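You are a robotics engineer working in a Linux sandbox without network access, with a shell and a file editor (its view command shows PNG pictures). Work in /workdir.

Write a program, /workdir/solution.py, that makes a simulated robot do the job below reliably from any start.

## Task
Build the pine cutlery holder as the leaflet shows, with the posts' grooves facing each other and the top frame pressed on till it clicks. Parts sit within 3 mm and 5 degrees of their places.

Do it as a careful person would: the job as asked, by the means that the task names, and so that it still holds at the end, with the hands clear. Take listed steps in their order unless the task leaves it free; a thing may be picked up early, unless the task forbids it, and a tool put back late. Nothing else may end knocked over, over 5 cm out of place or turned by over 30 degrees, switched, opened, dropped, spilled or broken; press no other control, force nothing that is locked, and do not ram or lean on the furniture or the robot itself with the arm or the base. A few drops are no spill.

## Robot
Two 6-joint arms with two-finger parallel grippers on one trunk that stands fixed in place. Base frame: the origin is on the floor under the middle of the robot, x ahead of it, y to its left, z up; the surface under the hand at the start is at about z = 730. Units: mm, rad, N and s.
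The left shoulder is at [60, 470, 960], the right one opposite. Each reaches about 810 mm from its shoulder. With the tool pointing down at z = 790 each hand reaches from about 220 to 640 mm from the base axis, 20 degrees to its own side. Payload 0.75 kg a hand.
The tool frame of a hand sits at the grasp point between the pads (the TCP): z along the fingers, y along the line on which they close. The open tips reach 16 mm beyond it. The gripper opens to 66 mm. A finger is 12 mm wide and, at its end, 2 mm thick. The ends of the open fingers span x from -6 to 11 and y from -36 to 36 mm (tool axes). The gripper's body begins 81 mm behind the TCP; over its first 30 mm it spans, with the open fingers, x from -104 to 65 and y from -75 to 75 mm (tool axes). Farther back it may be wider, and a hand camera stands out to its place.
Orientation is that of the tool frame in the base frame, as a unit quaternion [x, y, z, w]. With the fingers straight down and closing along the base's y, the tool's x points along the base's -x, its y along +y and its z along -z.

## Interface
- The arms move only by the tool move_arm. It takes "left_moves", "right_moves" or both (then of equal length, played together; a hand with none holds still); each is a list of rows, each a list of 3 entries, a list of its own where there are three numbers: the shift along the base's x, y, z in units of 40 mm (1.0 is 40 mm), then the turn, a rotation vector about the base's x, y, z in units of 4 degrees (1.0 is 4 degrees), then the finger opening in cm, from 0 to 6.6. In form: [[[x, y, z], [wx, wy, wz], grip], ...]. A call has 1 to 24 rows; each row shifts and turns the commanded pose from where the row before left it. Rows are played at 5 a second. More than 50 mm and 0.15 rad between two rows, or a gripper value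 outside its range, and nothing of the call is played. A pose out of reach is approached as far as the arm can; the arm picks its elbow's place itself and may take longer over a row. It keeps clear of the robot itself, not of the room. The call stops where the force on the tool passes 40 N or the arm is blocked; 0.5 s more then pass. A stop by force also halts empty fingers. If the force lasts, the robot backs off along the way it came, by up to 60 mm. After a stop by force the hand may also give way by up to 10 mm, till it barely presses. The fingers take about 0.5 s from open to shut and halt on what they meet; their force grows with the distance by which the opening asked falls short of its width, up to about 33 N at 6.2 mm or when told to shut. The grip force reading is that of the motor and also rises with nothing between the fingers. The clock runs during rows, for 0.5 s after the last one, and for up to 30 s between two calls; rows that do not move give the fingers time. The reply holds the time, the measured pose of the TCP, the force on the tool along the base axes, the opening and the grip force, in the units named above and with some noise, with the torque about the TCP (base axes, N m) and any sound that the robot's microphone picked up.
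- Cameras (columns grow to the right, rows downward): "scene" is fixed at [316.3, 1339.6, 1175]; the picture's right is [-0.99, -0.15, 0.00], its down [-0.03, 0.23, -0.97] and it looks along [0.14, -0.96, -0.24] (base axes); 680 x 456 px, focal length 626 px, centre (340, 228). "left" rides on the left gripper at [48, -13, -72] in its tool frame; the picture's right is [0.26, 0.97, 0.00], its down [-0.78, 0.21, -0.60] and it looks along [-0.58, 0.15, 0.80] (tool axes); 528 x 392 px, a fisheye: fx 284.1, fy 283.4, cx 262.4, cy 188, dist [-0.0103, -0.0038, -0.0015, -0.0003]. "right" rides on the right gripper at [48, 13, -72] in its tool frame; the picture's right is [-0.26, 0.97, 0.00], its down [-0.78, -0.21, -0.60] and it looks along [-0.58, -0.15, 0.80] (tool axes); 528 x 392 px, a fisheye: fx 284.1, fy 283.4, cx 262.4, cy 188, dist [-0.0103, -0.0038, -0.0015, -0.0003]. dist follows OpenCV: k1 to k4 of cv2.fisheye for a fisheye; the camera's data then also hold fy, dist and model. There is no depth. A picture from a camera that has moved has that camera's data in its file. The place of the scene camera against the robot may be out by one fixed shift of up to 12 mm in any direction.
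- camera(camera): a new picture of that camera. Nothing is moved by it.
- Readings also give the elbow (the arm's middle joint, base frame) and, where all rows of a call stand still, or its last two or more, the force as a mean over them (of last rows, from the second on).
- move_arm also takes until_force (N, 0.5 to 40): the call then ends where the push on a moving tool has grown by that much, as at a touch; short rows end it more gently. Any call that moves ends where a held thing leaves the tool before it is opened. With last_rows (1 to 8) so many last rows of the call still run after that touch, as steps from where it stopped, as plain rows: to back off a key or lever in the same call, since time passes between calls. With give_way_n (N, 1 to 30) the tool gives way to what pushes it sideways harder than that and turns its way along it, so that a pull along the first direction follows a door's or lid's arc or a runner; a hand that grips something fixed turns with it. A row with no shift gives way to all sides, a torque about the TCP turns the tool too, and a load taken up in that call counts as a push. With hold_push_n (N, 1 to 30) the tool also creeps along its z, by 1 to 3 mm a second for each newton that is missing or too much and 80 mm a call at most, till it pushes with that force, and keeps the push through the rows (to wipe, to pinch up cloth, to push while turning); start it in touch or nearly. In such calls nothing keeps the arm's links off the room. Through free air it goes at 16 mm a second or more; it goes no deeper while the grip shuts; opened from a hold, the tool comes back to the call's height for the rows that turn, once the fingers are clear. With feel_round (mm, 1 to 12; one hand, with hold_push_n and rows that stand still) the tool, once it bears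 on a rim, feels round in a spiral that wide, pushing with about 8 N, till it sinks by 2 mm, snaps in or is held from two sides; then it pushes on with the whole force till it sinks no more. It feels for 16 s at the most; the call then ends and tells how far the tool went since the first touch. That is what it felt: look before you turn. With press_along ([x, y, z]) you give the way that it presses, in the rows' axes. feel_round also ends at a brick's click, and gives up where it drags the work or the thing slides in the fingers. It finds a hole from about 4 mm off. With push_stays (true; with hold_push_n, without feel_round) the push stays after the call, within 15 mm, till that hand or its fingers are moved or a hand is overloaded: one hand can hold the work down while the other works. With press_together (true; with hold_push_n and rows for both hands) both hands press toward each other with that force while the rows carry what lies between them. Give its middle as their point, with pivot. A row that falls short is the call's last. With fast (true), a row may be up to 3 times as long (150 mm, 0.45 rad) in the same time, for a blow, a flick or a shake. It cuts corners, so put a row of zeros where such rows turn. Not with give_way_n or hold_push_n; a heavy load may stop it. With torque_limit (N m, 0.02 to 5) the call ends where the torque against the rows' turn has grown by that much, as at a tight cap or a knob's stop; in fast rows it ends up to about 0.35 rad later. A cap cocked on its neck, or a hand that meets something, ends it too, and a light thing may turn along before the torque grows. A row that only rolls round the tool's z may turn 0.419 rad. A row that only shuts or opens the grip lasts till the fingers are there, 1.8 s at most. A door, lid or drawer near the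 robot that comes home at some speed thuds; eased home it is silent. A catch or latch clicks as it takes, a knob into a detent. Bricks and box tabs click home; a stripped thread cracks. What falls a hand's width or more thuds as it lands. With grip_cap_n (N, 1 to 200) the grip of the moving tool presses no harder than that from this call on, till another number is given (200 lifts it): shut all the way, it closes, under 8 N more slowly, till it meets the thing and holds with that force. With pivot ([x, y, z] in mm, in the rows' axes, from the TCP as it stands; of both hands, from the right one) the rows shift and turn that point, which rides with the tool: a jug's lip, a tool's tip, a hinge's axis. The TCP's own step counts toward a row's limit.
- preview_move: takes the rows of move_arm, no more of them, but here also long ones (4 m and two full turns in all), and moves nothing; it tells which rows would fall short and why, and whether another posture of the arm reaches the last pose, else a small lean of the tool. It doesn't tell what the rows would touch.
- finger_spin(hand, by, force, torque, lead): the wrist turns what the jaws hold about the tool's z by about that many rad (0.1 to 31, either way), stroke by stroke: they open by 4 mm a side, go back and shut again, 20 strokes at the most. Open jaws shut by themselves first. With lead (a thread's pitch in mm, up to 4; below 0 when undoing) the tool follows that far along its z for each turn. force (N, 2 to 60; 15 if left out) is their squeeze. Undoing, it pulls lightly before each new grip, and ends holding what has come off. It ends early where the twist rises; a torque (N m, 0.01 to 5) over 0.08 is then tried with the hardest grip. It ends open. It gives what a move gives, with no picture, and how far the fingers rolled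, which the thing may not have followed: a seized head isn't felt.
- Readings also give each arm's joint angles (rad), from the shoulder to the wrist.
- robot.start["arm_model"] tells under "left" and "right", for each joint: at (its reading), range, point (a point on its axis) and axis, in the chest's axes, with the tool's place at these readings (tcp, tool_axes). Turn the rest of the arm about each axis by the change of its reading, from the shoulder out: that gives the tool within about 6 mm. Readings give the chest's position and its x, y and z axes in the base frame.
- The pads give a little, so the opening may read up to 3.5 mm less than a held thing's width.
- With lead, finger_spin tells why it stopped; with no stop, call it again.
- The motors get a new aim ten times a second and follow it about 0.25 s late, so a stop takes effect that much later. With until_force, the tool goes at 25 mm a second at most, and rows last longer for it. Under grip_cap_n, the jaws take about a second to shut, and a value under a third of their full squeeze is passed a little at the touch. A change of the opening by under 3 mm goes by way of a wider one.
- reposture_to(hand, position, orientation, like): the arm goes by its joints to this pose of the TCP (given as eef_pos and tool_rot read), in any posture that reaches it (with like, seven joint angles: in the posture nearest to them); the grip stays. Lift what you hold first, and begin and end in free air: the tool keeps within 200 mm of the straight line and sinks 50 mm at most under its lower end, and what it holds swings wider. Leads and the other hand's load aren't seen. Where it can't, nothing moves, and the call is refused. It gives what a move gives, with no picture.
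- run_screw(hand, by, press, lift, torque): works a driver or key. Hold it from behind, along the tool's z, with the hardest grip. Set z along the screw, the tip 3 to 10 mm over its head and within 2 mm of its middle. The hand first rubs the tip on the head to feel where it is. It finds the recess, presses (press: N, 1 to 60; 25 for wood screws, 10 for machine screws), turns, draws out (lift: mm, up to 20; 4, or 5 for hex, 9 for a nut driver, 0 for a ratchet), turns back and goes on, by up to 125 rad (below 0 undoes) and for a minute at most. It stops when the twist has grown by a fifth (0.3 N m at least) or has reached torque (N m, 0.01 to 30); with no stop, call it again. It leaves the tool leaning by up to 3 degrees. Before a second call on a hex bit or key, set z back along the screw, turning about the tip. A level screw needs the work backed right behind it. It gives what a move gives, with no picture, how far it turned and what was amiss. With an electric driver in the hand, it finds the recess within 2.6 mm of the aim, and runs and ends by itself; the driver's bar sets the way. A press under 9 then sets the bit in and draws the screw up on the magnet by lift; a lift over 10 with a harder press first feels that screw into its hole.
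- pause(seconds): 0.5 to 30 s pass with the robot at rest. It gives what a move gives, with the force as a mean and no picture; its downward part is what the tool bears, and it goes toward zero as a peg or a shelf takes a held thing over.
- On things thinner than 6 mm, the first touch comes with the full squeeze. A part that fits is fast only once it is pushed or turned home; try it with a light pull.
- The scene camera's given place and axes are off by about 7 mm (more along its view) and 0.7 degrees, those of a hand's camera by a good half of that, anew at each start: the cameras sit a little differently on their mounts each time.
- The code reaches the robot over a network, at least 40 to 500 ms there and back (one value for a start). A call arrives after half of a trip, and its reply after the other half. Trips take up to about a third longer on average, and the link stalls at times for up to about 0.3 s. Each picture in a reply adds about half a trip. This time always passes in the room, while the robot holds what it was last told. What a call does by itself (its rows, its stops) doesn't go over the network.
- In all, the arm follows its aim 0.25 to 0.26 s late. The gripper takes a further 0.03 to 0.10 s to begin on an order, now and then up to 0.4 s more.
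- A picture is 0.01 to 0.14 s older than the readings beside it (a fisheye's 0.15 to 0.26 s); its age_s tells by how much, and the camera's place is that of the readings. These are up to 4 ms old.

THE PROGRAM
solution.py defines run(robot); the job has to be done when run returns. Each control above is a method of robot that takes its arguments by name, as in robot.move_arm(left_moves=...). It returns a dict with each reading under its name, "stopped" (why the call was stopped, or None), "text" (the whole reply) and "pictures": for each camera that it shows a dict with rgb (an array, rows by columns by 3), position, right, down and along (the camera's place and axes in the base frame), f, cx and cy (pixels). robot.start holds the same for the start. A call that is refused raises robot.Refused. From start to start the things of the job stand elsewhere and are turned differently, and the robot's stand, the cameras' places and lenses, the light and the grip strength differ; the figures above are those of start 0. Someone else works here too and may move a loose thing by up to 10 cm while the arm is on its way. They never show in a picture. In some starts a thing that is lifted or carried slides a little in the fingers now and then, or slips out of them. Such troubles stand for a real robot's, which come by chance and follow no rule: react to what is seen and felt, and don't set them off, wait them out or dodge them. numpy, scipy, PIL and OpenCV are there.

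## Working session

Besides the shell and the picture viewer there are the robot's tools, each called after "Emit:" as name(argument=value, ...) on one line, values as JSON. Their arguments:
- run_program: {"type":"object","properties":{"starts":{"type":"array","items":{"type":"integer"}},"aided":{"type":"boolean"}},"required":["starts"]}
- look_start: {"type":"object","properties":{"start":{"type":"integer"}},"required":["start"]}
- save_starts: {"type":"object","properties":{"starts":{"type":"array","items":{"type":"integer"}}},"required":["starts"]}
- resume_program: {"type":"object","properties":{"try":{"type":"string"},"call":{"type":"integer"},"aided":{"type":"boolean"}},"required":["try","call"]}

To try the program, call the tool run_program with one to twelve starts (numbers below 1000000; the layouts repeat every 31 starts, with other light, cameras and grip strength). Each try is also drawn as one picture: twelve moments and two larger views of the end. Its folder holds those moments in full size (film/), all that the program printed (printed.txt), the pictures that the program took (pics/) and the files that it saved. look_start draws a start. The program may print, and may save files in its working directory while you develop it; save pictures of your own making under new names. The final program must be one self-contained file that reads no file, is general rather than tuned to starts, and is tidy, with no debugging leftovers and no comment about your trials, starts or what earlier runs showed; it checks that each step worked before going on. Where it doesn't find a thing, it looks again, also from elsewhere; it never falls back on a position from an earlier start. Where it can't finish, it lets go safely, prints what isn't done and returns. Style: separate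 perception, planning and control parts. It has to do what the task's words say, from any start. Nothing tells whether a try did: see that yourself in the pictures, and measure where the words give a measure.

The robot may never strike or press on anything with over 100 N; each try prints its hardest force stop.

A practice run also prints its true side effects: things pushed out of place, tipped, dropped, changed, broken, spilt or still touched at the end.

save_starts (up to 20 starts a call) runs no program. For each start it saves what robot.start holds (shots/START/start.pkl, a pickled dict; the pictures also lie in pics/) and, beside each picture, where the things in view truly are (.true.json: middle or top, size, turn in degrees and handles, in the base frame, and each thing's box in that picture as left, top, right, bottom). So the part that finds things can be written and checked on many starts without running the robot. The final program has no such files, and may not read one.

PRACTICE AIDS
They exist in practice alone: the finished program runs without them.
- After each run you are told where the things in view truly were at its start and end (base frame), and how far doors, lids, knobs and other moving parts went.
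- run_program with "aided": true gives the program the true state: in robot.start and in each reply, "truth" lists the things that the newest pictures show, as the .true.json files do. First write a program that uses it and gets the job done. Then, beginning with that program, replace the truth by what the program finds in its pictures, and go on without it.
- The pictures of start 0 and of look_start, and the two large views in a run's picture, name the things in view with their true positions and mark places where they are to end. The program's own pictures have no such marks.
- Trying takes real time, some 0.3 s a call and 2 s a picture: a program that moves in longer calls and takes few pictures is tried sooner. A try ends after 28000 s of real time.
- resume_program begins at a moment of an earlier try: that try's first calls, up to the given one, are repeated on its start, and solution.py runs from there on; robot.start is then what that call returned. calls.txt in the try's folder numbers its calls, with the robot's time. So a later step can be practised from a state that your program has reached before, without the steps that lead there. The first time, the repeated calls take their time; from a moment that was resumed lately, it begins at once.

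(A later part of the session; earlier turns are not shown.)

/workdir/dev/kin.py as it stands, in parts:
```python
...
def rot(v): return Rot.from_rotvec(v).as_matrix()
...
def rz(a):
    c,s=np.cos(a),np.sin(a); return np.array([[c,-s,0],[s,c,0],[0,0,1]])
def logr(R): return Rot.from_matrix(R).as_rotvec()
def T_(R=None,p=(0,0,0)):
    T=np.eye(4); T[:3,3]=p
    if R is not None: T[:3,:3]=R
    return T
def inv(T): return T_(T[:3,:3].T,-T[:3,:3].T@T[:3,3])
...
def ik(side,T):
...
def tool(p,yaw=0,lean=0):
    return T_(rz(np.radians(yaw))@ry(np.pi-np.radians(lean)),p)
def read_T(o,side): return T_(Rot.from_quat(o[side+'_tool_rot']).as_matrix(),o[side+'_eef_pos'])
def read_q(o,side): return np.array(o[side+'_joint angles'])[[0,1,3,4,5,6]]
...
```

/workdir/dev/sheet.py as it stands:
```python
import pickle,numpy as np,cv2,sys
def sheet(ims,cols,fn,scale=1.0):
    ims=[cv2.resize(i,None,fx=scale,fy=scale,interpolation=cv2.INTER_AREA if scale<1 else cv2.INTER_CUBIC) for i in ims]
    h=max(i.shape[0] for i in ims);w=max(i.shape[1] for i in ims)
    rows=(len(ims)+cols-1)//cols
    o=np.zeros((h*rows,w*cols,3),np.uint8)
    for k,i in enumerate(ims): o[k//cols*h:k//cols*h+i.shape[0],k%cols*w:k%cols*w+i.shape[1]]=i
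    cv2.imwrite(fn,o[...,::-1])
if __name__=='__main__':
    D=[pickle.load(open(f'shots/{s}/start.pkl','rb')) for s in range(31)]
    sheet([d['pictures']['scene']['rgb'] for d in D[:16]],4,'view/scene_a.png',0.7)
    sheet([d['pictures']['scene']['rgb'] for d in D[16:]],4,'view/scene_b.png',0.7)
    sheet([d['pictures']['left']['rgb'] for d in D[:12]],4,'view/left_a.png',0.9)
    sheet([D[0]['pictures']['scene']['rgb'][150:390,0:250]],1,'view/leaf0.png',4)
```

Emit:
run_program(starts=[0])

```text
start 0: the program ran to its end; ended at 210 s after 212 calls; force stops 0; side effects: none; picture: runs/005_start0/film.png
truly, at the start (base frame, mm): pine base middle [480.0, 100.0, 740.0], turned 98.0 degrees; corner post middle [395.0, 462.0, 793.0], turned 0.0 degrees; corner post middle [394.0, 396.0, 793.0], turned -90.0 degrees; corner post middle [394.0, 330.0, 793.0], turned 180.0 degrees; corner post middle [393.0, 264.0, 793.0], turned 0.0 degrees; wide panel middle [477.0, 362.0, 782.0], turned 90.0 degrees; wide panel middle [562.0, 361.0, 782.0], turned 90.0 degrees; narrow panel middle [370.0, -128.0, 782.0], turned -86.0 degrees; narrow panel middle [455.0, -122.0, 782.0], turned -86.0 degrees; narrow panel middle [539.0, -117.0, 782.0], turned -86.0 degrees; top frame middle [369.0, -272.0, 752.0], turned -107.0 degrees; post board middle [479.0, 362.0, 743.0], turned -90.0 degrees; panel board middle [459.0, -197.0, 743.0], turned -86.0 degrees
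truly, at the end (base frame, mm): pine base middle [480.0, 100.0, 740.0], turned 98.0 degrees; corner post middle [395.0, 462.0, 793.0], turned 0.0 degrees; corner post middle [394.0, 396.0, 793.0], turned -90.0 degrees; corner post middle [394.0, 330.0, 793.0], turned 180.0 degrees; corner post middle [393.0, 264.0, 793.0], turned 0.0 degrees; wide panel middle [477.0, 362.0, 782.0], turned 90.0 degrees; wide panel middle [562.0, 361.0, 782.0], turned 90.0 degrees; narrow panel middle [370.0, -128.0, 782.0], turned -86.0 degrees; narrow panel middle [455.0, -122.0, 782.0], turned -86.0 degrees; narrow panel middle [539.0, -117.0, 782.0], turned -86.0 degrees; top frame middle [369.0, -272.0, 752.0], turned -107.0 degrees; post board middle [479.0, 362.0, 743.0], turned -90.0 degrees; silver sachet middle [687.0, 98.0, 733.0]; panel board middle [459.0, -197.0, 743.0], turned -86.0 degrees; cup middle [714.0, -67.0, 767.0], turned -86.0 degrees; saucer middle [713.0, -50.0, 741.0], turned -90.0 degrees
truly, parts that move: kettle lid turns from 0 (shut) to 82 (open) degrees: -0 at the start, -0 to -0 on the way, -0 at the end
600 900 [ 7.85398163e-01  6.40188898e-01  1.21263986e+00 -9.80194675e-17
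  8.52431584e-01  2.06529082e-16] [0.78, 0.637, 0.0, 1.241, 0.012, 0.831, -0.012] [-2.26  3.56 -6.6 ] None 0]]
640 900 [ 7.85398163e-01  8.08937819e-01  9.03684793e-01 -8.81191654e-17
  9.92637728e-01  2.01276755e-16] [0.78, 0.806, 0.0, 0.932, 0.012, 0.97, -0.01] [-1.344  2.344 -7.3  ] None 0]]
660 900 [ 7.85398163e-01  9.24925319e-01  6.83854018e-01 -8.29549477e-17
  1.09648100e+00  1.92901316e-16] [0.782, 0.911, 0.0, 0.737, 0.012, 1.061, -0.009] [-1.986  3.286 -8.1  ] None 0]]
680 900 None [0.782, 1.107, 0.0, 0.36, 0.01, 1.246, -0.009] [-2.028  2.828 -9.2  ] None 0]]
700 900 None [0.782, 1.107, 0.0, 0.358, 0.01, 1.246, -0.009] [-16.17  16.87  -9.1 ] None 0]]
600 950 [ 7.85398163e-01  5.98278812e-01  1.11579742e+00 -8.82029230e-17
  9.91184108e-01  1.94070268e-16] [0.78, 0.545, 0.0, 1.262, 0.012, 0.923, -0.01] [-14.76  16.06 -17.  ] None 0]]
640 950 [ 7.85398163e-01  7.90879052e-01  7.70071521e-01 -8.10579748e-17
  1.14430977e+00  1.87559876e-16] [0.78, 0.686, 0.0, 0.99, 0.012, 1.038, -0.01] [-15.344  16.344  -8.7  ] None 0]]
660 950 [ 7.85398163e-01  9.50293921e-01  4.67764065e-01 -7.68675869e-17
  1.28720235e+00  1.56869884e-16] [0.782, 0.792, 0.0, 0.792, 0.012, 1.129, -0.009] [-14.886  15.786  -8.1  ] None 0]]
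680 950 None [0.782, 0.948, 0.0, 0.504, 0.01, 1.264, -0.009] [-14.528  15.128  -9.2  ] None 0]]
700 950 None [0.782, 1.038, 0.0, 0.326, 0.01, 1.349, -0.007] [-24.37  24.97  -9.5 ] None 0]]
{'stopped': None, 'text': 'every row is in reach', 'every row is in reach': '', 'pictures': {}}
```

```bash
cd /workdir; cat > dev/an1.py <<'E'
import sys; sys.path.insert(0,'dev')
from kin import *
import pickle
log=pickle.load(open('runs/005_start0/log.pkl','rb'))
np.set_printoptions(suppress=True,linewidth=200)
q0=ik('left',log[1][2])
last=None
for tag,side,T,o in log[1:]:
    if tag=='reach' or tag=='': continue
    qc=ik(side,T); q=read_q(o,side)
    qq=ik(side,read_T(o,side))
    if tag in('a','wait'): print(tag,((q-qc)*1e3).round(0),o['left_contact_force'],o['left_torque'],o['time'])
    else:
        j=int(tag[1])
        if tag!=last: print('\n',tag)
        print(f'{(qc[j]-q0[j])*1e3:.0f}:{(q[j]-q0[j])*1e3:.0f}',end=' ')
    last=tag
print()
for tag,side,T,o in log[1:]:
    if tag in('j1',): print(((read_q(o,side)-ik(side,T))*1e3).round(0),(np.array(o['left_eef_pos'])-T[:3,3]).round(1),o['left_contact_force'],o['left_torque'])
E
python3 dev/an1.py; python3 -c "import matplotlib; print(matplotlib.__version__)"; python3 -c "import numba"; which gcc g++ cc; pip list 2>/dev/null
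```

```text
a [-5. -3. 24. 11. -7. -3.] [-5.9, 4.6, -0.1] [0.1, 0.05, 0.03] 6.1
wait [ -5.  -3.  24.  13. -10.  -3.] [-5.7, 5.0, 0.2] [0.07, 0.09, 0.02] 7.1
wait [ -5.  -3.  23.  13. -10.  -3.] [-5.8, 5.5, 0.0] [0.05, 0.03, 0.0] 8.0
wait [ -5.  -3.  23.  13. -10.  -3.] [-5.1, 5.5, 0.0] [0.08, 0.02, 0.06] 8.9
wait [ -5.  -1.  21.  13. -10.  -3.] [-6.0, 4.8, 0.6] [0.0, 0.04, 0.02] 9.8
wait [ -5.  -1.  21.  13. -10.  -3.] [-4.3, 4.6, 1.5] [0.05, 0.02, 0.05] 10.7
wait [ -5.  -1.  21.  13. -10.  -3.] [-3.6, 4.4, 0.8] [0.03, -0.02, 0.04] 11.6

 j0
4:-4 8:2 12:5 16:9 20:10 24:14 28:23 32:24 28:24 24:23 20:19 16:16 12:10 8:9 4:3 -0:-0 -4:-4 -8:-9 -12:-10 -16:-16 -20:-21 -24:-26 -28:-28 -32:-33 -28:-33 -24:-31 -20:-28 -16:-24 -12:-19 -8:-17 -4:-10 -0:-9 
 j1
4:2 8:2 12:8 16:13 20:13 24:22 28:23 32:25 28:25 24:25 20:25 16:25 12:25 8:25 4:25 0:23 -4:20 -8:15 -12:15 -16:6 -20:4 -24:-1 -28:-6 -32:-8 -28:-8 -24:-8 -20:-10 -16:-10 -12:-10 -8:-10 -4:-8 0:-6 
 j2
4:11 8:16 12:18 16:18 20:26 24:31 28:38 32:42 28:42 24:42 20:38 16:33 12:28 8:26 4:19 -0:16 -4:14 -8:11 -12:7 -16:5 -20:4 -24:-7 -28:-7 -32:-12 -28:-14 -24:-14 -20:-14 -16:-14 -12:-12 -8:-3 -4:-2 -0:9 
 j3
8:25 16:31 24:38 32:45 40:62 48:62 56:66 64:79 56:79 48:73 40:52 32:52 24:50 16:39 8:29 0:17 -8:10 -16:10 -24:-4 -32:-4 -40:-25 -48:-29 -56:-27 -64:-32 -56:-41 -48:-22 -40:-22 -32:-11 -24:-6 -16:-1 -8:10 0:15 
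 j4
8:2 16:2 24:14 32:18 40:32 48:39 56:46 64:51 56:56 48:51 40:39 32:23 24:21 16:11 8:11 0:-3 -8:-8 -16:-17 -24:-24 -32:-31 -40:-42 -48:-50 -56:-57 -64:-75 -56:-69 -48:-55 -40:-40 -32:-40 -24:-26 -16:-26 -8:-22 0:-8 
 j5
8:-14 16:-14 24:4 32:11 40:18 48:21 56:41 64:53 56:42 48:35 40:28 32:18 24:7 16:7 8:-1 -0:-8 -8:-21 -16:-28 -24:-33 -32:-40 -40:-45 -48:-57 -56:-78 -64:-78 -56:-78 -48:-78 -40:-61 -32:-57 -24:-50 -16:-50 -8:-38 -0:-21 
[ -7.  -2.  14.  18.  -7. -15.] [-1.1  3.6 -2.9] [-3.0, 2.0, 0.0] [-0.09, -0.03, 0.07]
[ -7.  -6.  12.  18.  -1. -15.] [-1.6  4.1 -1.3] [-3.2, 2.8, 0.7] [0.06, 0.07, 0.04]
[ -7.  -4.  12.  18.  -7. -17.] [-0.7  3.3 -0.8] [-2.2, 2.5, 1.8] [0.11, 0.11, 0.07]
[ -7.  -3.  12.  15.  -7. -14.] [-0.8  3.9 -1.2] [-3.8, 4.4, 1.2] [-0.09, -0.07, -0.06]
[ -7.  -7.  12.  15.  -8. -14.] [-0.4  3.3  0. ] [-1.9, 2.7, 2.5] [0.06, 0.11, -0.09]
[ -7.  -2.  12.  15.  -3. -14.] [-1.4  4.1 -2.4] [-5.0, 5.2, 0.4] [-0.07, -0.05, 0.08]
[ -7.  -5.  12.  15.  -7. -17.] [-0.8  3.3 -0.4] [-1.5, 2.7, 1.5] [0.05, -0.03, 0.0]
[ -7.  -7.  12.  17.  -8. -17.] [-0.5  2.7  1.3] [0.4, 0.8, 2.6] [0.12, 0.04, -0.08]
[ -7.  -3.  12.  17.  -8. -17.] [-0.8  3.2 -1.7] [-1.7, 2.8, 0.7] [0.0, -0.09, -0.02]
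[ -7.   1.  12.  17.  -1. -17.] [-1.9  3.7 -4.4] [-2.2, 2.6, 0.2] [-0.04, -0.09, -0.01]
[ -7.   5.  12.  18.  -3. -17.] [-2.1  3.6 -6.5] [-0.6, 0.1, 0.1] [0.07, 0.05, 0.02]
[ -7.   9.  12.  13.  -7. -14.] [-1.6  4.2 -8.2] [2.2, -1.1, -0.4] [0.02, 0.09, -0.03]
[ -7.  13.  12.  13.  -3. -14.] [ -2.1   4.7 -10.6] [0.2, 0.3, -1.2] [-0.07, -0.06, -0.02]
[ -7.  17.  12.  11.  -1. -14.] [ -2.4   5.  -12.6] [-0.4, 0.7, -3.0] [-0.03, -0.05, -0.04]
[ -7.  21.  11.  18.  -3. -14.] [ -2.8   4.1 -14.5] [3.7, -2.9, -2.1] [0.1, 0.04, -0.02]
[ -7.  23.  11.  20.   0. -14.] [ -3.4   4.5 -16.1] [0.8, -1.2, -3.3] [-0.04, -0.06, 0.06]
[ -7.  24.  11.  24.  -3. -22.] [ -3.2   3.8 -15.5] [2.3, -2.2, -3.1] [0.04, 0.08, 0.06]
[ -7.  23.  11.  24.  -8. -22.] [ -2.4   2.9 -14.3] [4.7, -4.8, -3.3] [0.05, 0.1, -0.02]
[ -7.  27.  11.  24.  -5. -22.] [ -3.1   3.5 -16.6] [1.3, -1.2, -3.1] [-0.03, -0.04, 0.02]
[ -7.  22.  11.  24.  -7. -22.] [ -2.7   2.9 -14.7] [3.2, -3.3, -2.1] [0.06, 0.11, -0.03]
[ -7.  24.  11.  24.  -3. -22.] [ -2.9   3.3 -15.9] [1.6, -2.3, -3.6] [-0.05, -0.06, 0.01]
[ -7.  23.  11.  24.  -7. -22.] [ -2.4   2.7 -14.5] [4.5, -3.8, -2.5] [0.06, 0.12, -0.01]
[ -7.  22.  11.  24.  -3. -22.] [ -2.5   3.3 -14.7] [2.7, -1.6, -2.6] [-0.06, -0.03, -0.02]
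[ -5.  24.  11.  15.  -3. -19.] [ -2.1   3.9 -15.6] [2.9, -1.0, -3.9] [-0.1, -0.05, -0.07]
[ -5.  20.  11.  15.  -5. -19.] [ -1.7   3.5 -13.1] [4.3, -3.8, -0.9] [0.08, 0.08, -0.02]
[ -5.  16.  11.  15.  -7. -19.] [ -1.    3.1 -10.4] [1.4, -1.8, -1.5] [-0.04, -0.13, -0.02]
[ -5.  10.  11.  15.  -5. -19.] [-1.3  3.2 -8.4] [0.6, -0.3, -1.2] [0.08, 0.02, -0.02]
[ -5.   6.   9.  18.  -5. -19.] [-1.5  2.8 -6.3] [-0.1, -0.3, 0.3] [0.06, 0.06, 0.02]
[ -5.   2.   9.  18. -10. -19.] [-0.8  2.  -3.7] [0.0, -0.4, 0.9] [0.08, 0.09, 0.02]
[ -5.  -2.  11.  22. -10. -19.] [-0.9  1.5 -1.6] [0.2, 0.0, 1.0] [-0.06, -0.08, 0.02]
[ -5.  -4.  11.  22.  -5. -19.] [-1.5  2.2 -0.4] [-2.6, 3.1, 1.8] [-0.05, -0.04, -0.01]
[ -5.  -6.  11.  20.  -8. -19.] [-0.8  1.7  1. ] [-0.1, 0.2, 1.5] [0.04, 0.11, -0.05]Traceback (most recent call last):
  File "<string>", line 1, in <module>
    import matplotlib; print(matplotlib.__version__)
    ^^^^^^^^^^^^^^^^^
ModuleNotFoundError: No module named 'matplotlib'
Traceback (most recent call last):
  File "<string>", line 1, in <module>
    import numba
ModuleNotFoundError: No module named 'numba'
which: no gcc in (/usr/local/sbin:/usr/local/bin:/usr/sbin:/usr/bin:/sbin:/bin)
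which: no g++ in (/usr/local/sbin:/usr/local/bin:/usr/sbin:/usr/bin:/sbin:/bin)
which: no cc in (/usr/local/sbin:/usr/local/bin:/usr/sbin:/usr/bin:/sbin:/bin)
```

```bash
cd /workdir; cat > dev/zoom.py <<'E'
import sys,cv2,numpy as np
sys.path.insert(0,'dev')
from sheet import sheet
# zoom.py out cols scale gamma  file:x0,y0,x1,y1 ...
ims=[];sc=float(sys.argv[3]);g=float(sys.argv[4])
for a in sys.argv[5:]:
    f,b=a.split(':'); x0,y0,x1,y1=map(int,b.split(','))
    i=cv2.imread(f)[...,::-1][y0:y1,x0:x1]
    i=(255*(i/255.)**g).astype(np.uint8)
    i=cv2.resize(i,None,fx=sc,fy=sc,interpolation=cv2.INTER_CUBIC)
    for x in range((x0+19)//20*20,x1,20): cv2.putText(i,str(x),(int((x-x0+.5)*sc),10),0,0.35,(0,255,255),1); cv2.line(i,(int((x-x0+.5)*sc),0),(int((x-x0+.5)*sc),6),(0,255,255))
    for y in range((y0+19)//20*20,y1,20): cv2.putText(i,str(y),(8,int((y-y0+.5)*sc)+4),0,0.35,(0,255,255),1); cv2.line(i,(0,int((y-y0+.5)*sc)),(6,int((y-y0+.5)*sc)),(0,255,255))
    ims.append(i)
sheet(ims,int(sys.argv[2]),'view/'+sys.argv[1]+'.png')
E
P=runs/004_start0/pics; python3 dev/zoom.py a 4 5 0.6 $P/006_left.png:230,40,310,170 $P/009_left.png:230,45,310,175 $P/011_left.png:220,45,300,175 $P/014_left.png:230,40,310,170; python3 dev/sheet.py; python3 dev/zoom.py b 1 5 0.8 shots/4/pics/000_left.png:90,160,350,370
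```

```text
(no output)
```

View /workdir/view/a.png

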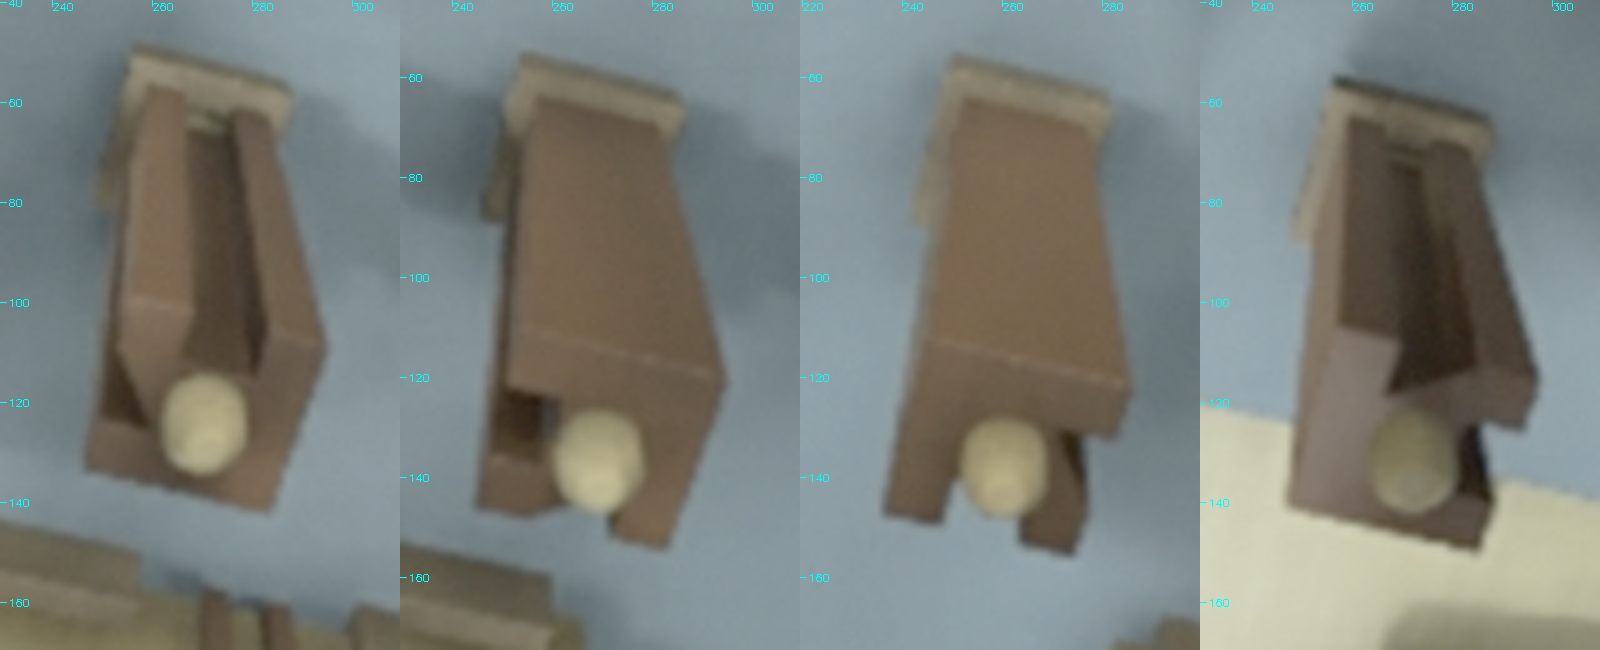

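```bash
cd /workdir; cat > dev/vis0.py <<'E'
"""first dev version of the edge fitter (for measuring the kit)"""
import sys; sys.path.insert(0,'/workdir/dev')
from kin import *
import cv2, json
class Shape:
    def __init__(s, boxes, step=2.0, circles=(), hide=()):
        B=np.array([b[:6] for b in boxes],float).reshape(-1,3,2); s.lo=B.min(2); s.hi=B.max(2)
        mat=np.array([b[6] if len(b)>6 else 1 for b in boxes])
        out={}
        for lo,hi in zip(s.lo,s.hi):
            for a in range(3):
                b,c=(a+1)%3,(a+2)%3
                ts=np.arange(np.ceil((lo[a]+.4)/step-.5),np.floor((hi[a]-.4)/step-.5)+1)*step+step/2
                for u in (lo[b],hi[b]):
                    for v in (lo[c],hi[c]):
                        for t in ts:
                            p=np.zeros(3); p[a],p[b],p[c]=t,u,v
                            out[(a,round(u,2),round(v,2),round(t,2))]=p
        keys=sorted(out); P=np.array([out[k] for k in keys]); A=np.array([k[0] for k in keys]); I=np.eye(3)
        M=[]
        for du,dv in ((1,1),(-1,1),(-1,-1),(1,-1)):
            q=P+.05*(du*I[(A+1)%3]+dv*I[(A+2)%3])+.013*I[A]
            ins=((q[:,None]>s.lo)&(q[:,None]<s.hi)).all(2); M.append((ins*mat).max(1))
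        M=np.array(M).T; n=(M>0).sum(1)
        keep=(n==1)|(n==3)|((n==2)&(M.max(1)*2!=M.sum(1)))
        ids={}; seg=np.array([ids.setdefault(k[:3],len(ids)) for k in keys])
        s.P,s.D,s.seg,s.A=P[keep],I[A[keep]],seg[keep],A[keep]
        for k,(c,r) in enumerate(circles):
            a=np.linspace(0,2*np.pi,int(2*np.pi*r/step*1.5),endpoint=False)
            s.P=np.r_[s.P,np.array(c)+r*np.c_[np.cos(a),np.sin(a),0*a]]; s.D=np.r_[s.D,np.c_[-np.sin(a),np.cos(a),0*a]]
            s.seg=np.r_[s.seg,np.full(len(a),10000+k)]; s.A=np.r_[s.A,np.full(len(a),3)]
        if len(hide):
            H=np.array(hide,float).reshape(-1,3,2); s.lo=np.r_[s.lo,H.min(2)]; s.hi=np.r_[s.hi,H.max(2)]
def blocked(shape,T,eye,P):
    o=(eye-T[:3,3])@T[:3,:3]; d=(P-eye)@T[:3,:3]; d[np.abs(d)<1e-9]=1e-9
    a=(shape.lo+.08-o)[None]/d[:,None]; b=(shape.hi-.08-o)[None]/d[:,None]
    t0=np.minimum(a,b).max(2); t1=np.maximum(a,b).min(2)
    return ((t0<t1)&(t0<1)&(t1>0)).any(1)
class Pic:
    def __init__(s,d):
        s.rgb=d['rgb']; s.f=np.array([d['f'],d.get('fy',d['f'])]); s.c=np.array([d['cx'],d['cy']],float); s.k=d.get('dist')
        R=np.array([d['right'],d['down'],d['along']],float).T; u,_,v=np.linalg.svd(R); s.T0=T_(u@v,d['position']); s.T=s.T0.copy()
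        s.img=cv2.GaussianBlur(np.log(s.rgb.astype(np.float32)+12),(0,0),.6)
        s.lin=cv2.GaussianBlur(s.rgb.astype(np.float32),(0,0),.6)
        s.dark=cv2.dilate(cv2.morphologyEx(((s.rgb.max(2)<45)&(s.rgb[...,0].astype(int)-s.rgb[...,2]<9)).astype(np.uint8),cv2.MORPH_OPEN,np.ones((7,7))),np.ones((7,7)))
    def pc(s,X):
        if s.k is None: return X[:,:2]/X[:,2:]*s.f+s.c
        r=np.hypot(X[:,0],X[:,1])+1e-9; t=np.arctan2(r,X[:,2]); t2=t*t
        d=t*(1+t2*(s.k[0]+t2*(s.k[1]+t2*(s.k[2]+t2*s.k[3]))))
        return X[:,:2]*(d/r)[:,None]*s.f+s.c
    def proj(s,P): return s.pc((np.atleast_2d(P)-s.T[:3,3])@s.T[:3,:3])
    def ray(s,uv):
        x=(np.atleast_2d(uv)-s.c)/s.f
        if s.k is None: v=np.c_[x,np.ones(len(x))]; v/=np.linalg.norm(v,axis=1)[:,None]
        else:
            d=np.linalg.norm(x,axis=1)+1e-12; t=d.copy()
            for _ in range(8): t2=t*t; t=d/(1+t2*(s.k[0]+t2*(s.k[1]+t2*(s.k[2]+t2*s.k[3]))))
            v=np.c_[x*(np.sin(t)/d)[:,None],np.cos(t)]
        return v@s.T[:3,:3].T
def load(fn):
    d=json.load(open(fn[:-4]+'.json')); d['rgb']=cv2.imread(fn)[...,::-1].copy(); return Pic(d)
class Body:
    def __init__(s,name,shape,T,sig=None): s.name=name; s.shape=shape; s.T=T.copy(); s.T0=T.copy(); s.sig=sig
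def visible(pic,bodies,use=None):
    out=[]; h,w=pic.rgb.shape[:2]
    for b in (use or bodies):
        P=b.shape.P@b.T[:3,:3].T+b.T[:3,3]; uv=pic.proj(P)
        i=np.flatnonzero((uv>3).all(1)&(uv[:,0]<w-4)&(uv[:,1]<h-4)&((P-pic.T[:3,3])@pic.T[:3,2]>5))
        i=i[pic.dark[uv[i,1].astype(int),uv[i,0].astype(int)]==0]
        for o in bodies: i=i[~blocked(o.shape,o.T,pic.T[:3,3],P[i])]
        if len(i): out.append((b,i))
    return out
def match(pic,b,i,R):
    P=b.shape.P[i]@b.T[:3,:3].T+b.T[:3,3]; D=b.shape.D[i]@b.T[:3,:3].T
    uv=pic.proj(P); t=pic.proj(P+.1*D)-uv; ln=np.linalg.norm(t,axis=1); t/=ln[:,None]; n=np.c_[-t[:,1],t[:,0]]
    s=np.arange(-R-1,R+1.01,.5); prof=0
    for k in (-1.5,0,1.5):
        m=(uv[:,None]+k*t[:,None]+s[None,:,None]*n[:,None]).astype(np.float32)
        prof=prof+cv2.remap(pic.lin,m[...,0],m[...,1],cv2.INTER_CUBIC,borderMode=cv2.BORDER_REPLICATE)/3
    g=prof[:,2:]-prof[:,:-2]; s=s[1:-1]; mag=np.linalg.norm(g,axis=2)
    pk=(mag[:,1:-1]>=mag[:,2:])&(mag[:,1:-1]>mag[:,:-2])
    sc=pk*np.minimum(mag[:,1:-1],12)*np.exp(-.5*(s[1:-1]/(R*.6))**2); j=sc.argmax(1)+1; r=np.arange(len(j))
    a,c,e=mag[r,j-1],mag[r,j],mag[r,j+1]; off=s[j]+.25*(a-e)/np.minimum(a-2*c+e,-1e-6)
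    w=(sc.max(1)>0)*np.clip((c-2)/8,0,1)*np.minimum(ln*20/2,1)
    return P,uv,n,off,w
def bundle(pics,bodies,radii=(8,6,4,3,2,2),csig=(15,15,15,.08,.08,.08),planes=False,verbose=False,sym=None):
    var=[p for p in pics]+[b for b in bodies if b.sig is not None]; ix={id(v):6*k for k,v in enumerate(var)}
    for R in radii:
        rows=[]; pl={}
        for p in pics:
            for b,i in visible(p,bodies):
                P,uv,n,off,w=match(p,b,i,R)
                G=np.stack([((p.proj(P+.05*e)-uv)*n).sum(1)/.05 for e in np.eye(3)],1)
                rows.append((p,b,i,P,G,off,w))
                if planes:
                    for k in i:
                        for a in range(3):
                            if a!=b.shape.A[k]: pl.setdefault(pkey(b,k,a),len(pl))
        N=6*len(var)+len(pl); Js=[]
        for p,b,i,P,G,off,w in rows:
            J=np.zeros((len(i),N)); k=ix[id(p)]
            J[:,k:k+3]=-G; J[:,k+3:k+6]=-np.cross(P-p.T[:3,3],G)
            if b.sig is not None: k=ix[id(b)]; J[:,k:k+3]=G; J[:,k+3:k+6]=np.cross(P-b.T[:3,3],G)
            if planes:
                Gl=G@b.T[:3,:3]
                for r,k in enumerate(i):
                    if b.shape.A[k]==3: continue
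                    for a in range(3):
                        if a!=b.shape.A[k]: J[r,6*len(var)+pl[pkey(b,k,a)]]=Gl[r,a]*(np.sign(b.shape.P[k,a]) if a<2 else 1)
            Js.append(J)
        J=np.concatenate(Js); r=np.concatenate([x[5] for x in rows]); w0=np.concatenate([x[6] for x in rows])
        H0=np.zeros(N); g0=np.zeros(N)
        for v in var:
            sg=np.array(csig if isinstance(v,Pic) else v.sig,float); k=ix[id(v)]
            H0[k:k+6]=1/sg**2; g0[k:k+6]=np.r_[v.T0[:3,3]-v.T[:3,3],logr(v.T0[:3,:3]@v.T[:3,:3].T)]/sg**2
        H0[6*len(var):]=1/1.**2
        x=np.zeros(N)
        for it in range(6):
            e=r-J@x; w=w0/(1+(e/(R*.25))**2)**2*.5
            H=J.T@(J*w[:,None])+np.diag(H0); x=np.linalg.solve(H,J.T@(w*r)+g0)
        for v in var:
            k=ix[id(v)]; v.T[:3,3]+=x[k:k+3]; v.T[:3,:3]=rot(x[k+3:k+6])@v.T[:3,:3]
        e=r-J@x
        if verbose: print(R,len(r),'inl',((np.abs(e)<.7)*w0).sum()/w0.sum(),'med',np.median(np.abs(e[w0>.5])))
    if planes:
        sd=np.sqrt(np.diag(np.linalg.inv(H)))
        for k in sorted(pl):
            j=6*len(var)+pl[k]
            if sd[j]<.6: print(k,'->',round(k[2]+x[j],2),'+-',round(sd[j],2))
    return ((np.abs(e)<.7)*w0).sum()/w0.sum()
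def pkey(b,k,a):
    v=round(float(b.shape.P[k,a]),2)
    return (b.name,'xyz'[a],abs(v) if a<2 else v) if b.shape.A[k]<3 else (b.name,'c',0)
def draw(pic,bodies,sc=2,gamma=.75,crop=None):
    im=(255*(pic.rgb/255.)**gamma).astype(np.uint8)
    x0,y0,x1,y1=crop or (0,0,im.shape[1],im.shape[0])
    im=cv2.resize(im[y0:y1,x0:x1],None,fx=sc,fy=sc,interpolation=cv2.INTER_CUBIC)
    for b,i in visible(pic,bodies):
        for u in pic.proj(b.shape.P[i]@b.T[:3,:3].T+b.T[:3,3]):
            cv2.circle(im,tuple((((u-[x0,y0]+.5)*sc-.5)*16).astype(int)),12,(0,255,0),-1,cv2.LINE_AA,4)
    return im
def err(p): 
    return np.r_[p.T[:3,3]-p.T0[:3,3],np.degrees(logr(p.T[:3,:3]@p.T0[:3,:3].T))].round(1)
E
cat > dev/kit0.py <<'E'
from vis0 import *
def holes(X,Y,hx,hy,h,z0,z1):
    return [(-X,X,-hy+h,hy-h,z0,z1),(-X,X,hy+h,Y,z0,z1),(-X,X,-Y,-hy-h,z0,z1),(-hx+h,hx-h,-Y,Y,z0,z1),(hx+h,X,-Y,Y,z0,z1),(-X,-hx-h,-Y,Y,z0,z1)]
BASE=Shape(holes(80,55,62,37,4.5,0,20)+[(-80,80,-55,55,0,6)],step=2)
POST=Shape([(-9,4,-9,4,12,100),(-9,9,-9,-3.5,12,100),(-9,-3.5,-9,9,12,100),(3.5,9,3.5,9,12,100),(-4,4,-4,4,0,12,2)],hide=[(-4,4,-4,4,100,109)])
WIDE=Shape([(-57.5,57.5,-3,3,0,87.5),(3.5,7.5,3,8,0,76,2),(-7.5,-3.5,3,8,0,76,2)])
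NARROW=Shape([(-32.5,32.5,-3,3,0,87.5)])
BOARD=Shape([(-145,145,-135,135,0,8)],step=5)
FRAME=Shape([(-73,73,27,47,0,10),(-73,73,-47,-27,0,10),(52,73,-47,47,0,10),(-73,-52,-47,47,0,10),(-6,6,-27,27,0,28)],circles=[((x*62,y*37,10),4.5) for x in(-1,1) for y in(-1,1)])
SH={'pine base':BASE,'corner post':POST,'wide panel':WIDE,'narrow panel':NARROW,'post board':BOARD,'panel board':BOARD,'top frame':FRAME}
def world(things,sig=(.5,.5,.01,1e-4,1e-4,.008)):
    out=[]
    for t in things:
        if t['name'] not in SH: continue
        T=T_(rz(np.radians(t['yaw'])),[t['centre'][0],t['centre'][1],t['foot_top_z'][0]])
        if t['name']=='wide panel': T[:3,3]-=2.5*T[:3,1]
        out.append(Body(t['name'],SH[t['name']],T,sig))
    return out
def truth(s):
    T={}
    for c in ['scene','left','right']:
        for t in json.load(open(f'/workdir/shots/{s%31}/pics/000_{c}.true.json'))['things']: T[(t['name'],tuple(t['centre']))]=t
    return list(T.values())
def coarse(pic,bodies,R=40):
    """turn the camera so that the model's edges fall on the picture's"""
    gx=cv2.Sobel(pic.img,-1,1,0)/8; gy=cv2.Sobel(pic.img,-1,0,1)/8
    E=[cv2.GaussianBlur(np.minimum(np.linalg.norm(gx*np.cos(a)+gy*np.sin(a),axis=2),.1),(0,0),1.5) for a in np.arange(8)*np.pi/8]
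    E=np.array(E); E=E-E.mean(0)*.7
    Ps=[];Bs=[]
    for b,i in visible(pic,bodies):
        P,uv,n,off,w=match(pic,b,i[::2],1); Ps.append(P); Bs.append(np.round(np.arctan2(n[:,1],n[:,0])/np.pi*8).astype(int)%8)
    P=np.concatenate(Ps); B=np.concatenate(Bs); best=(-1e9,); T0=pic.T.copy()
    from scipy.optimize import differential_evolution
    def mk(x):
        T=T0.copy(); T[:3,:3]=rot(x[3:])@T0[:3,:3]; T[:3,3]+=x[:3]; return T
    def f(x):
        pic.T=mk(x); uv=np.clip(np.round(pic.proj(P)).astype(int),0,[527,391]); return -E[B,uv[:,1],uv[:,0]].mean()
    r=differential_evolution(f,[(-20,20)]*3+[(-.1,.1)]*3,popsize=15,maxiter=80,seed=0,polish=False,tol=0)
    pic.T=mk(r.x)
E
cat > dev/t1.py <<'E'
from kit0 import *
from sheet import sheet
import glob,pickle
np.set_printoptions(suppress=True)
W=world(truth(0)); ps=[]
for f in sorted(glob.glob('runs/004_start0/pics/*t.png')):
    p=load(f); coarse(p,W); q=bundle([p],[Body(b.name,b.shape,b.T) for b in W],radii=(4,3,2,2)); print(f[-12:],err(p),round(q,2)); ps.append(p)
pickle.dump(ps,open('dev/ps1.pkl','wb'))
sheet([draw(ps[k],W,1.8) for k in (4,9,12,16)],2,'view/a.png')
E
time python3 dev/t1.py
```

```text
000_left.png [-1.7 -3.2  2.9  0.6 -1.5  0.2] 0.76
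00_right.png [-5.9 -0.5  5.4 -0.7 -2.3  3.4] 0.68
002_left.png [-2.4 -3.5  3.5  0.8 -1.5  0.1] 0.75
004_left.png [-2.2 -3.   2.8  0.6 -1.6 -0.1] 0.71
006_left.png [-2.8 -2.7  3.3  0.5 -1.5 -0.2] 0.69
009_left.png [-3.  -1.6  2.3  0.8 -1.6 -0.5] 0.62
011_left.png [-3.5 -2.2  2.1  0.3 -1.5 -0.3] 0.76
014_left.png [-4.1 -1.   4.2  0.3 -1.5 -0.1] 0.68
016_left.png [-2.8 -0.3  3.4  0.4 -1.5 -0.2] 0.67
018_left.png [-3.8 -0.1  3.2  0.6 -1.2 -0.1] 0.7
021_left.png [-1.8 -2.   2.4  0.7 -1.3 -0.1] 0.72
023_left.png [-4.8 -7.9  0.4  1.1 -2.   0.2] 0.69
025_left.png [ 1.2 -6.9  3.6  0.7 -0.3  1.4] 0.48
028_left.png [-2.8 -6.3  2.5  0.7 -1.4  0.3] 0.71
33_right.png [-5.5 -2.1  6.9 -1.8 -1.7  4.5] 0.54
35_right.png [-5.2 -3.1  7.3 -0.9 -1.2  5.1] 0.59
37_right.png [ 5.8 -2.8  7.  -0.8 -1.2  5.2] 0.62
41_right.png [-6.2 -1.   4.5 -1.6 -1.9  4.1] 0.74
44_right.png [ 7.7 -1.9  6.9 -0.8 -0.8  4.2] 0.69
real	0m21.162s
user	0m19.769s
sys	0m0.602s
```

View /workdir/view/a.png

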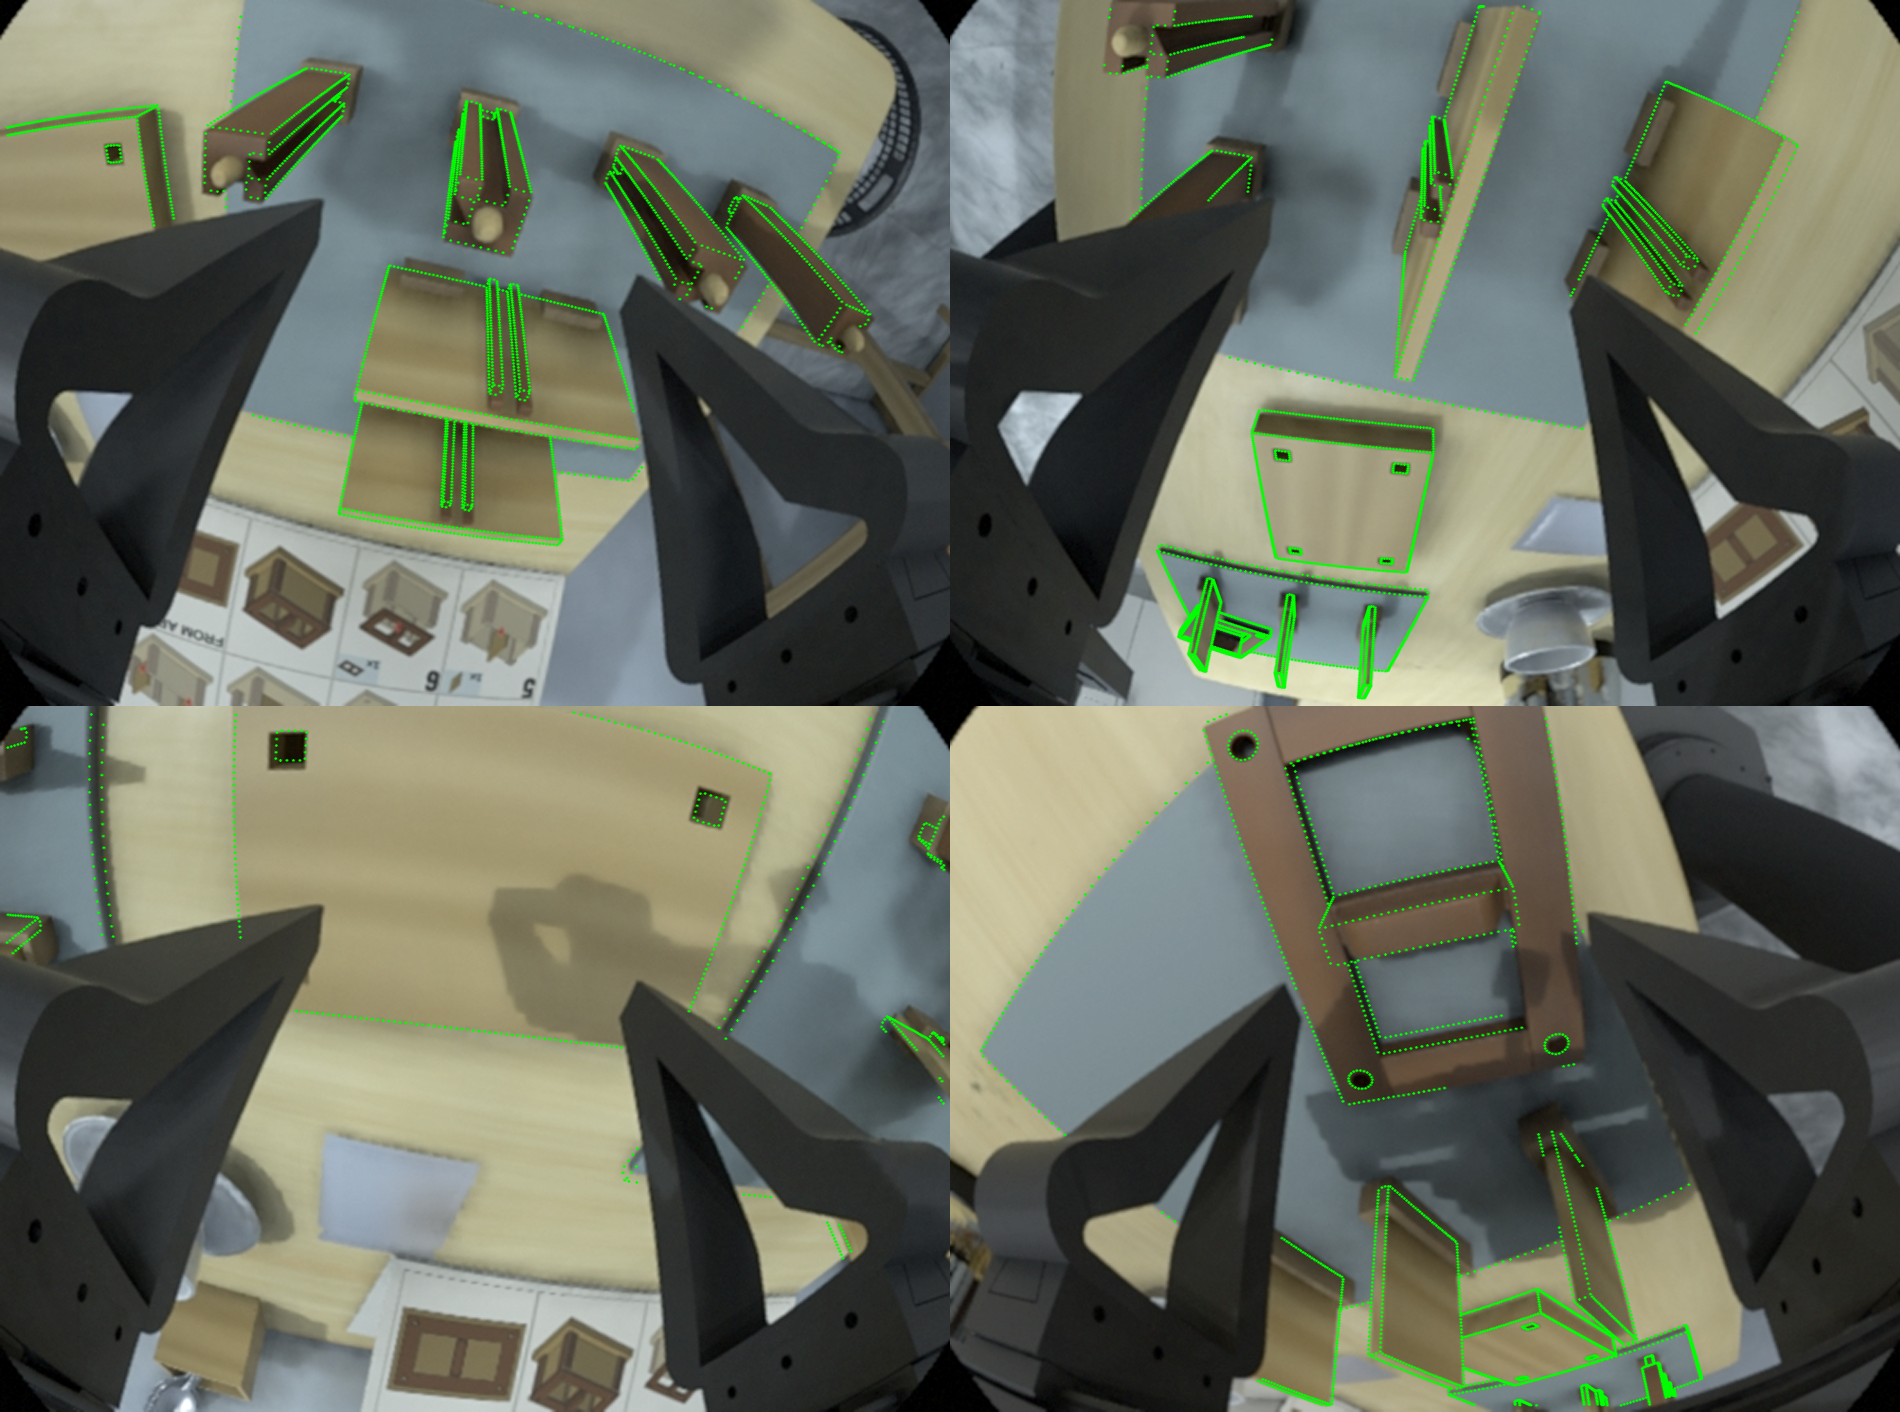

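```bash
cd /workdir; cat > dev/simple.py <<'E'
import sys; sys.path.insert(0,'/workdir/dev')
from kin import *
import pickle
np.set_printoptions(suppress=True,precision=1,linewidth=200)
class Arm:
    def __init__(s, robot, side, log):
        s.r=robot; s.side=side; s.T=read_T(robot.start,side); s.g=robot.start[side+'_grip_width']/10; s.g=min(s.g,6.6); s.log=log
    def go(s,T,g=None,step=30,hold=0,tag='',quiet=False,**kw):
        if g is not None: s.g=g
        if ik(s.side,T) is None: print('UNREACHABLE',s.side,T[:3,3]); return
        d=T[:3,3]-s.T[:3,3]; w=logr(T[:3,:3]@s.T[:3,:3].T)
        n=int(max(1,np.ceil(np.linalg.norm(d)/step),np.ceil(np.linalg.norm(w)/0.14)))
        rows=[[list(d/n/40),list(np.degrees(w)/n/4),s.g]]*n+[[[0,0,0],[0,0,0],s.g]]*hold
        while rows:
            o=s.r.move_arm(**{s.side+'_moves':rows[:24]},**kw); rows=rows[24:]
        s.T=T.copy(); s.log.append((tag,s.side,T.copy(),o)); s.o=o
        if not quiet: s.show(o,tag)
        return o
    def show(s,o,tag=''):
        M=read_T(o,s.side); T=s.T
        print(tag,s.side,T[:3,3],'e',M[:3,3]-T[:3,3],np.degrees(logr(M[:3,:3]@T[:3,:3].T)),'F',o[s.side+'_contact_force'],'w',o[s.side+'_grip_width'],o[s.side+'_grasp_force'],o['stopped'],extra(o))
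    def pic(s,c=None):
        o=s.r.camera(camera=c or s.side); s.log.append(('pic',c or s.side,None,o)); return o
def extra(o):
    return [l for l in o['text'].split('\n') if not l.startswith(('left_','right_','time','chest','left joints','right joints'))]
def mount(side):
    s=1 if side=='left' else -1
    R=np.array([[.2567*s,.9665,0],[-.775,.2058*s,-.5975],[-.5775,.1533*s,.8018]]).T; u,_,v=np.linalg.svd(R)
    return T_(u@v,[48.5,-12.7*s,-73])
def look(side,target,dist,yaw,lean,up=10):
    T=tool([0,0,0],yaw,lean); C=T@mount(side)
    d=C[:3,:3]@np.array([0,-np.sin(np.radians(up)),np.cos(np.radians(up))])
    T[:3,3]=np.array(target)-dist*d-C[:3,3]; return T
E
cat > solution.py <<'E'
import sys; sys.path.insert(0,'/workdir/dev')
from simple import *
def run(robot):
    log=[]
    L=Arm(robot,'left',log); R=Arm(robot,'right',log)
    R.go(tool([300,-300,1000],45))
    L.go(tool([394,266,900]),hold=2)
    for yaw,lean in((0,0),(0,30),(-90,0),(-90,25),(-45,20)):
        L.go(tool([394,266,880],yaw,lean)); L.go(tool([394,266,826],yaw,lean),hold=2); L.pic(); L.go(tool([394,266,880],yaw,lean))
    L.go(tool([394,266,880])); L.go(tool([394,266,818]),hold=2,step=15)
    for g in(4,0): L.go(L.T,g); L.pic()
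    L.go(tool([394,266,860]),step=10); L.pic()
    L.go(tool([394,266,960])); 
    L.go(tool([330,20,930],-45),hold=3); L.pic()
    for tz,dist,lean in ((855,75,30),(850,75,50),(900,150,40),(930,170,45),(980,250,50)):
        R.go(look('right',[330,20,tz],dist+40,45,lean,15)); R.go(look('right',[330,20,tz],dist,45,lean,15),hold=2); R.pic(); L.pic()
        R.go(look('right',[330,20,tz],dist+40,45,lean,15))
    for yaw in (-90,-135,-180):
        L.go(tool([330,20,930],yaw),hold=3); R.go(look('right',[330,20,980],250,45,50,15),hold=2); R.pic()
        R.go(look('right',[330,20,915],170,45,45,15),hold=2); R.pic()
    R.go(tool([300,-300,1000],45))
    pickle.dump(log,open('log.pkl','wb'))
E
```

```text
(no output)
```

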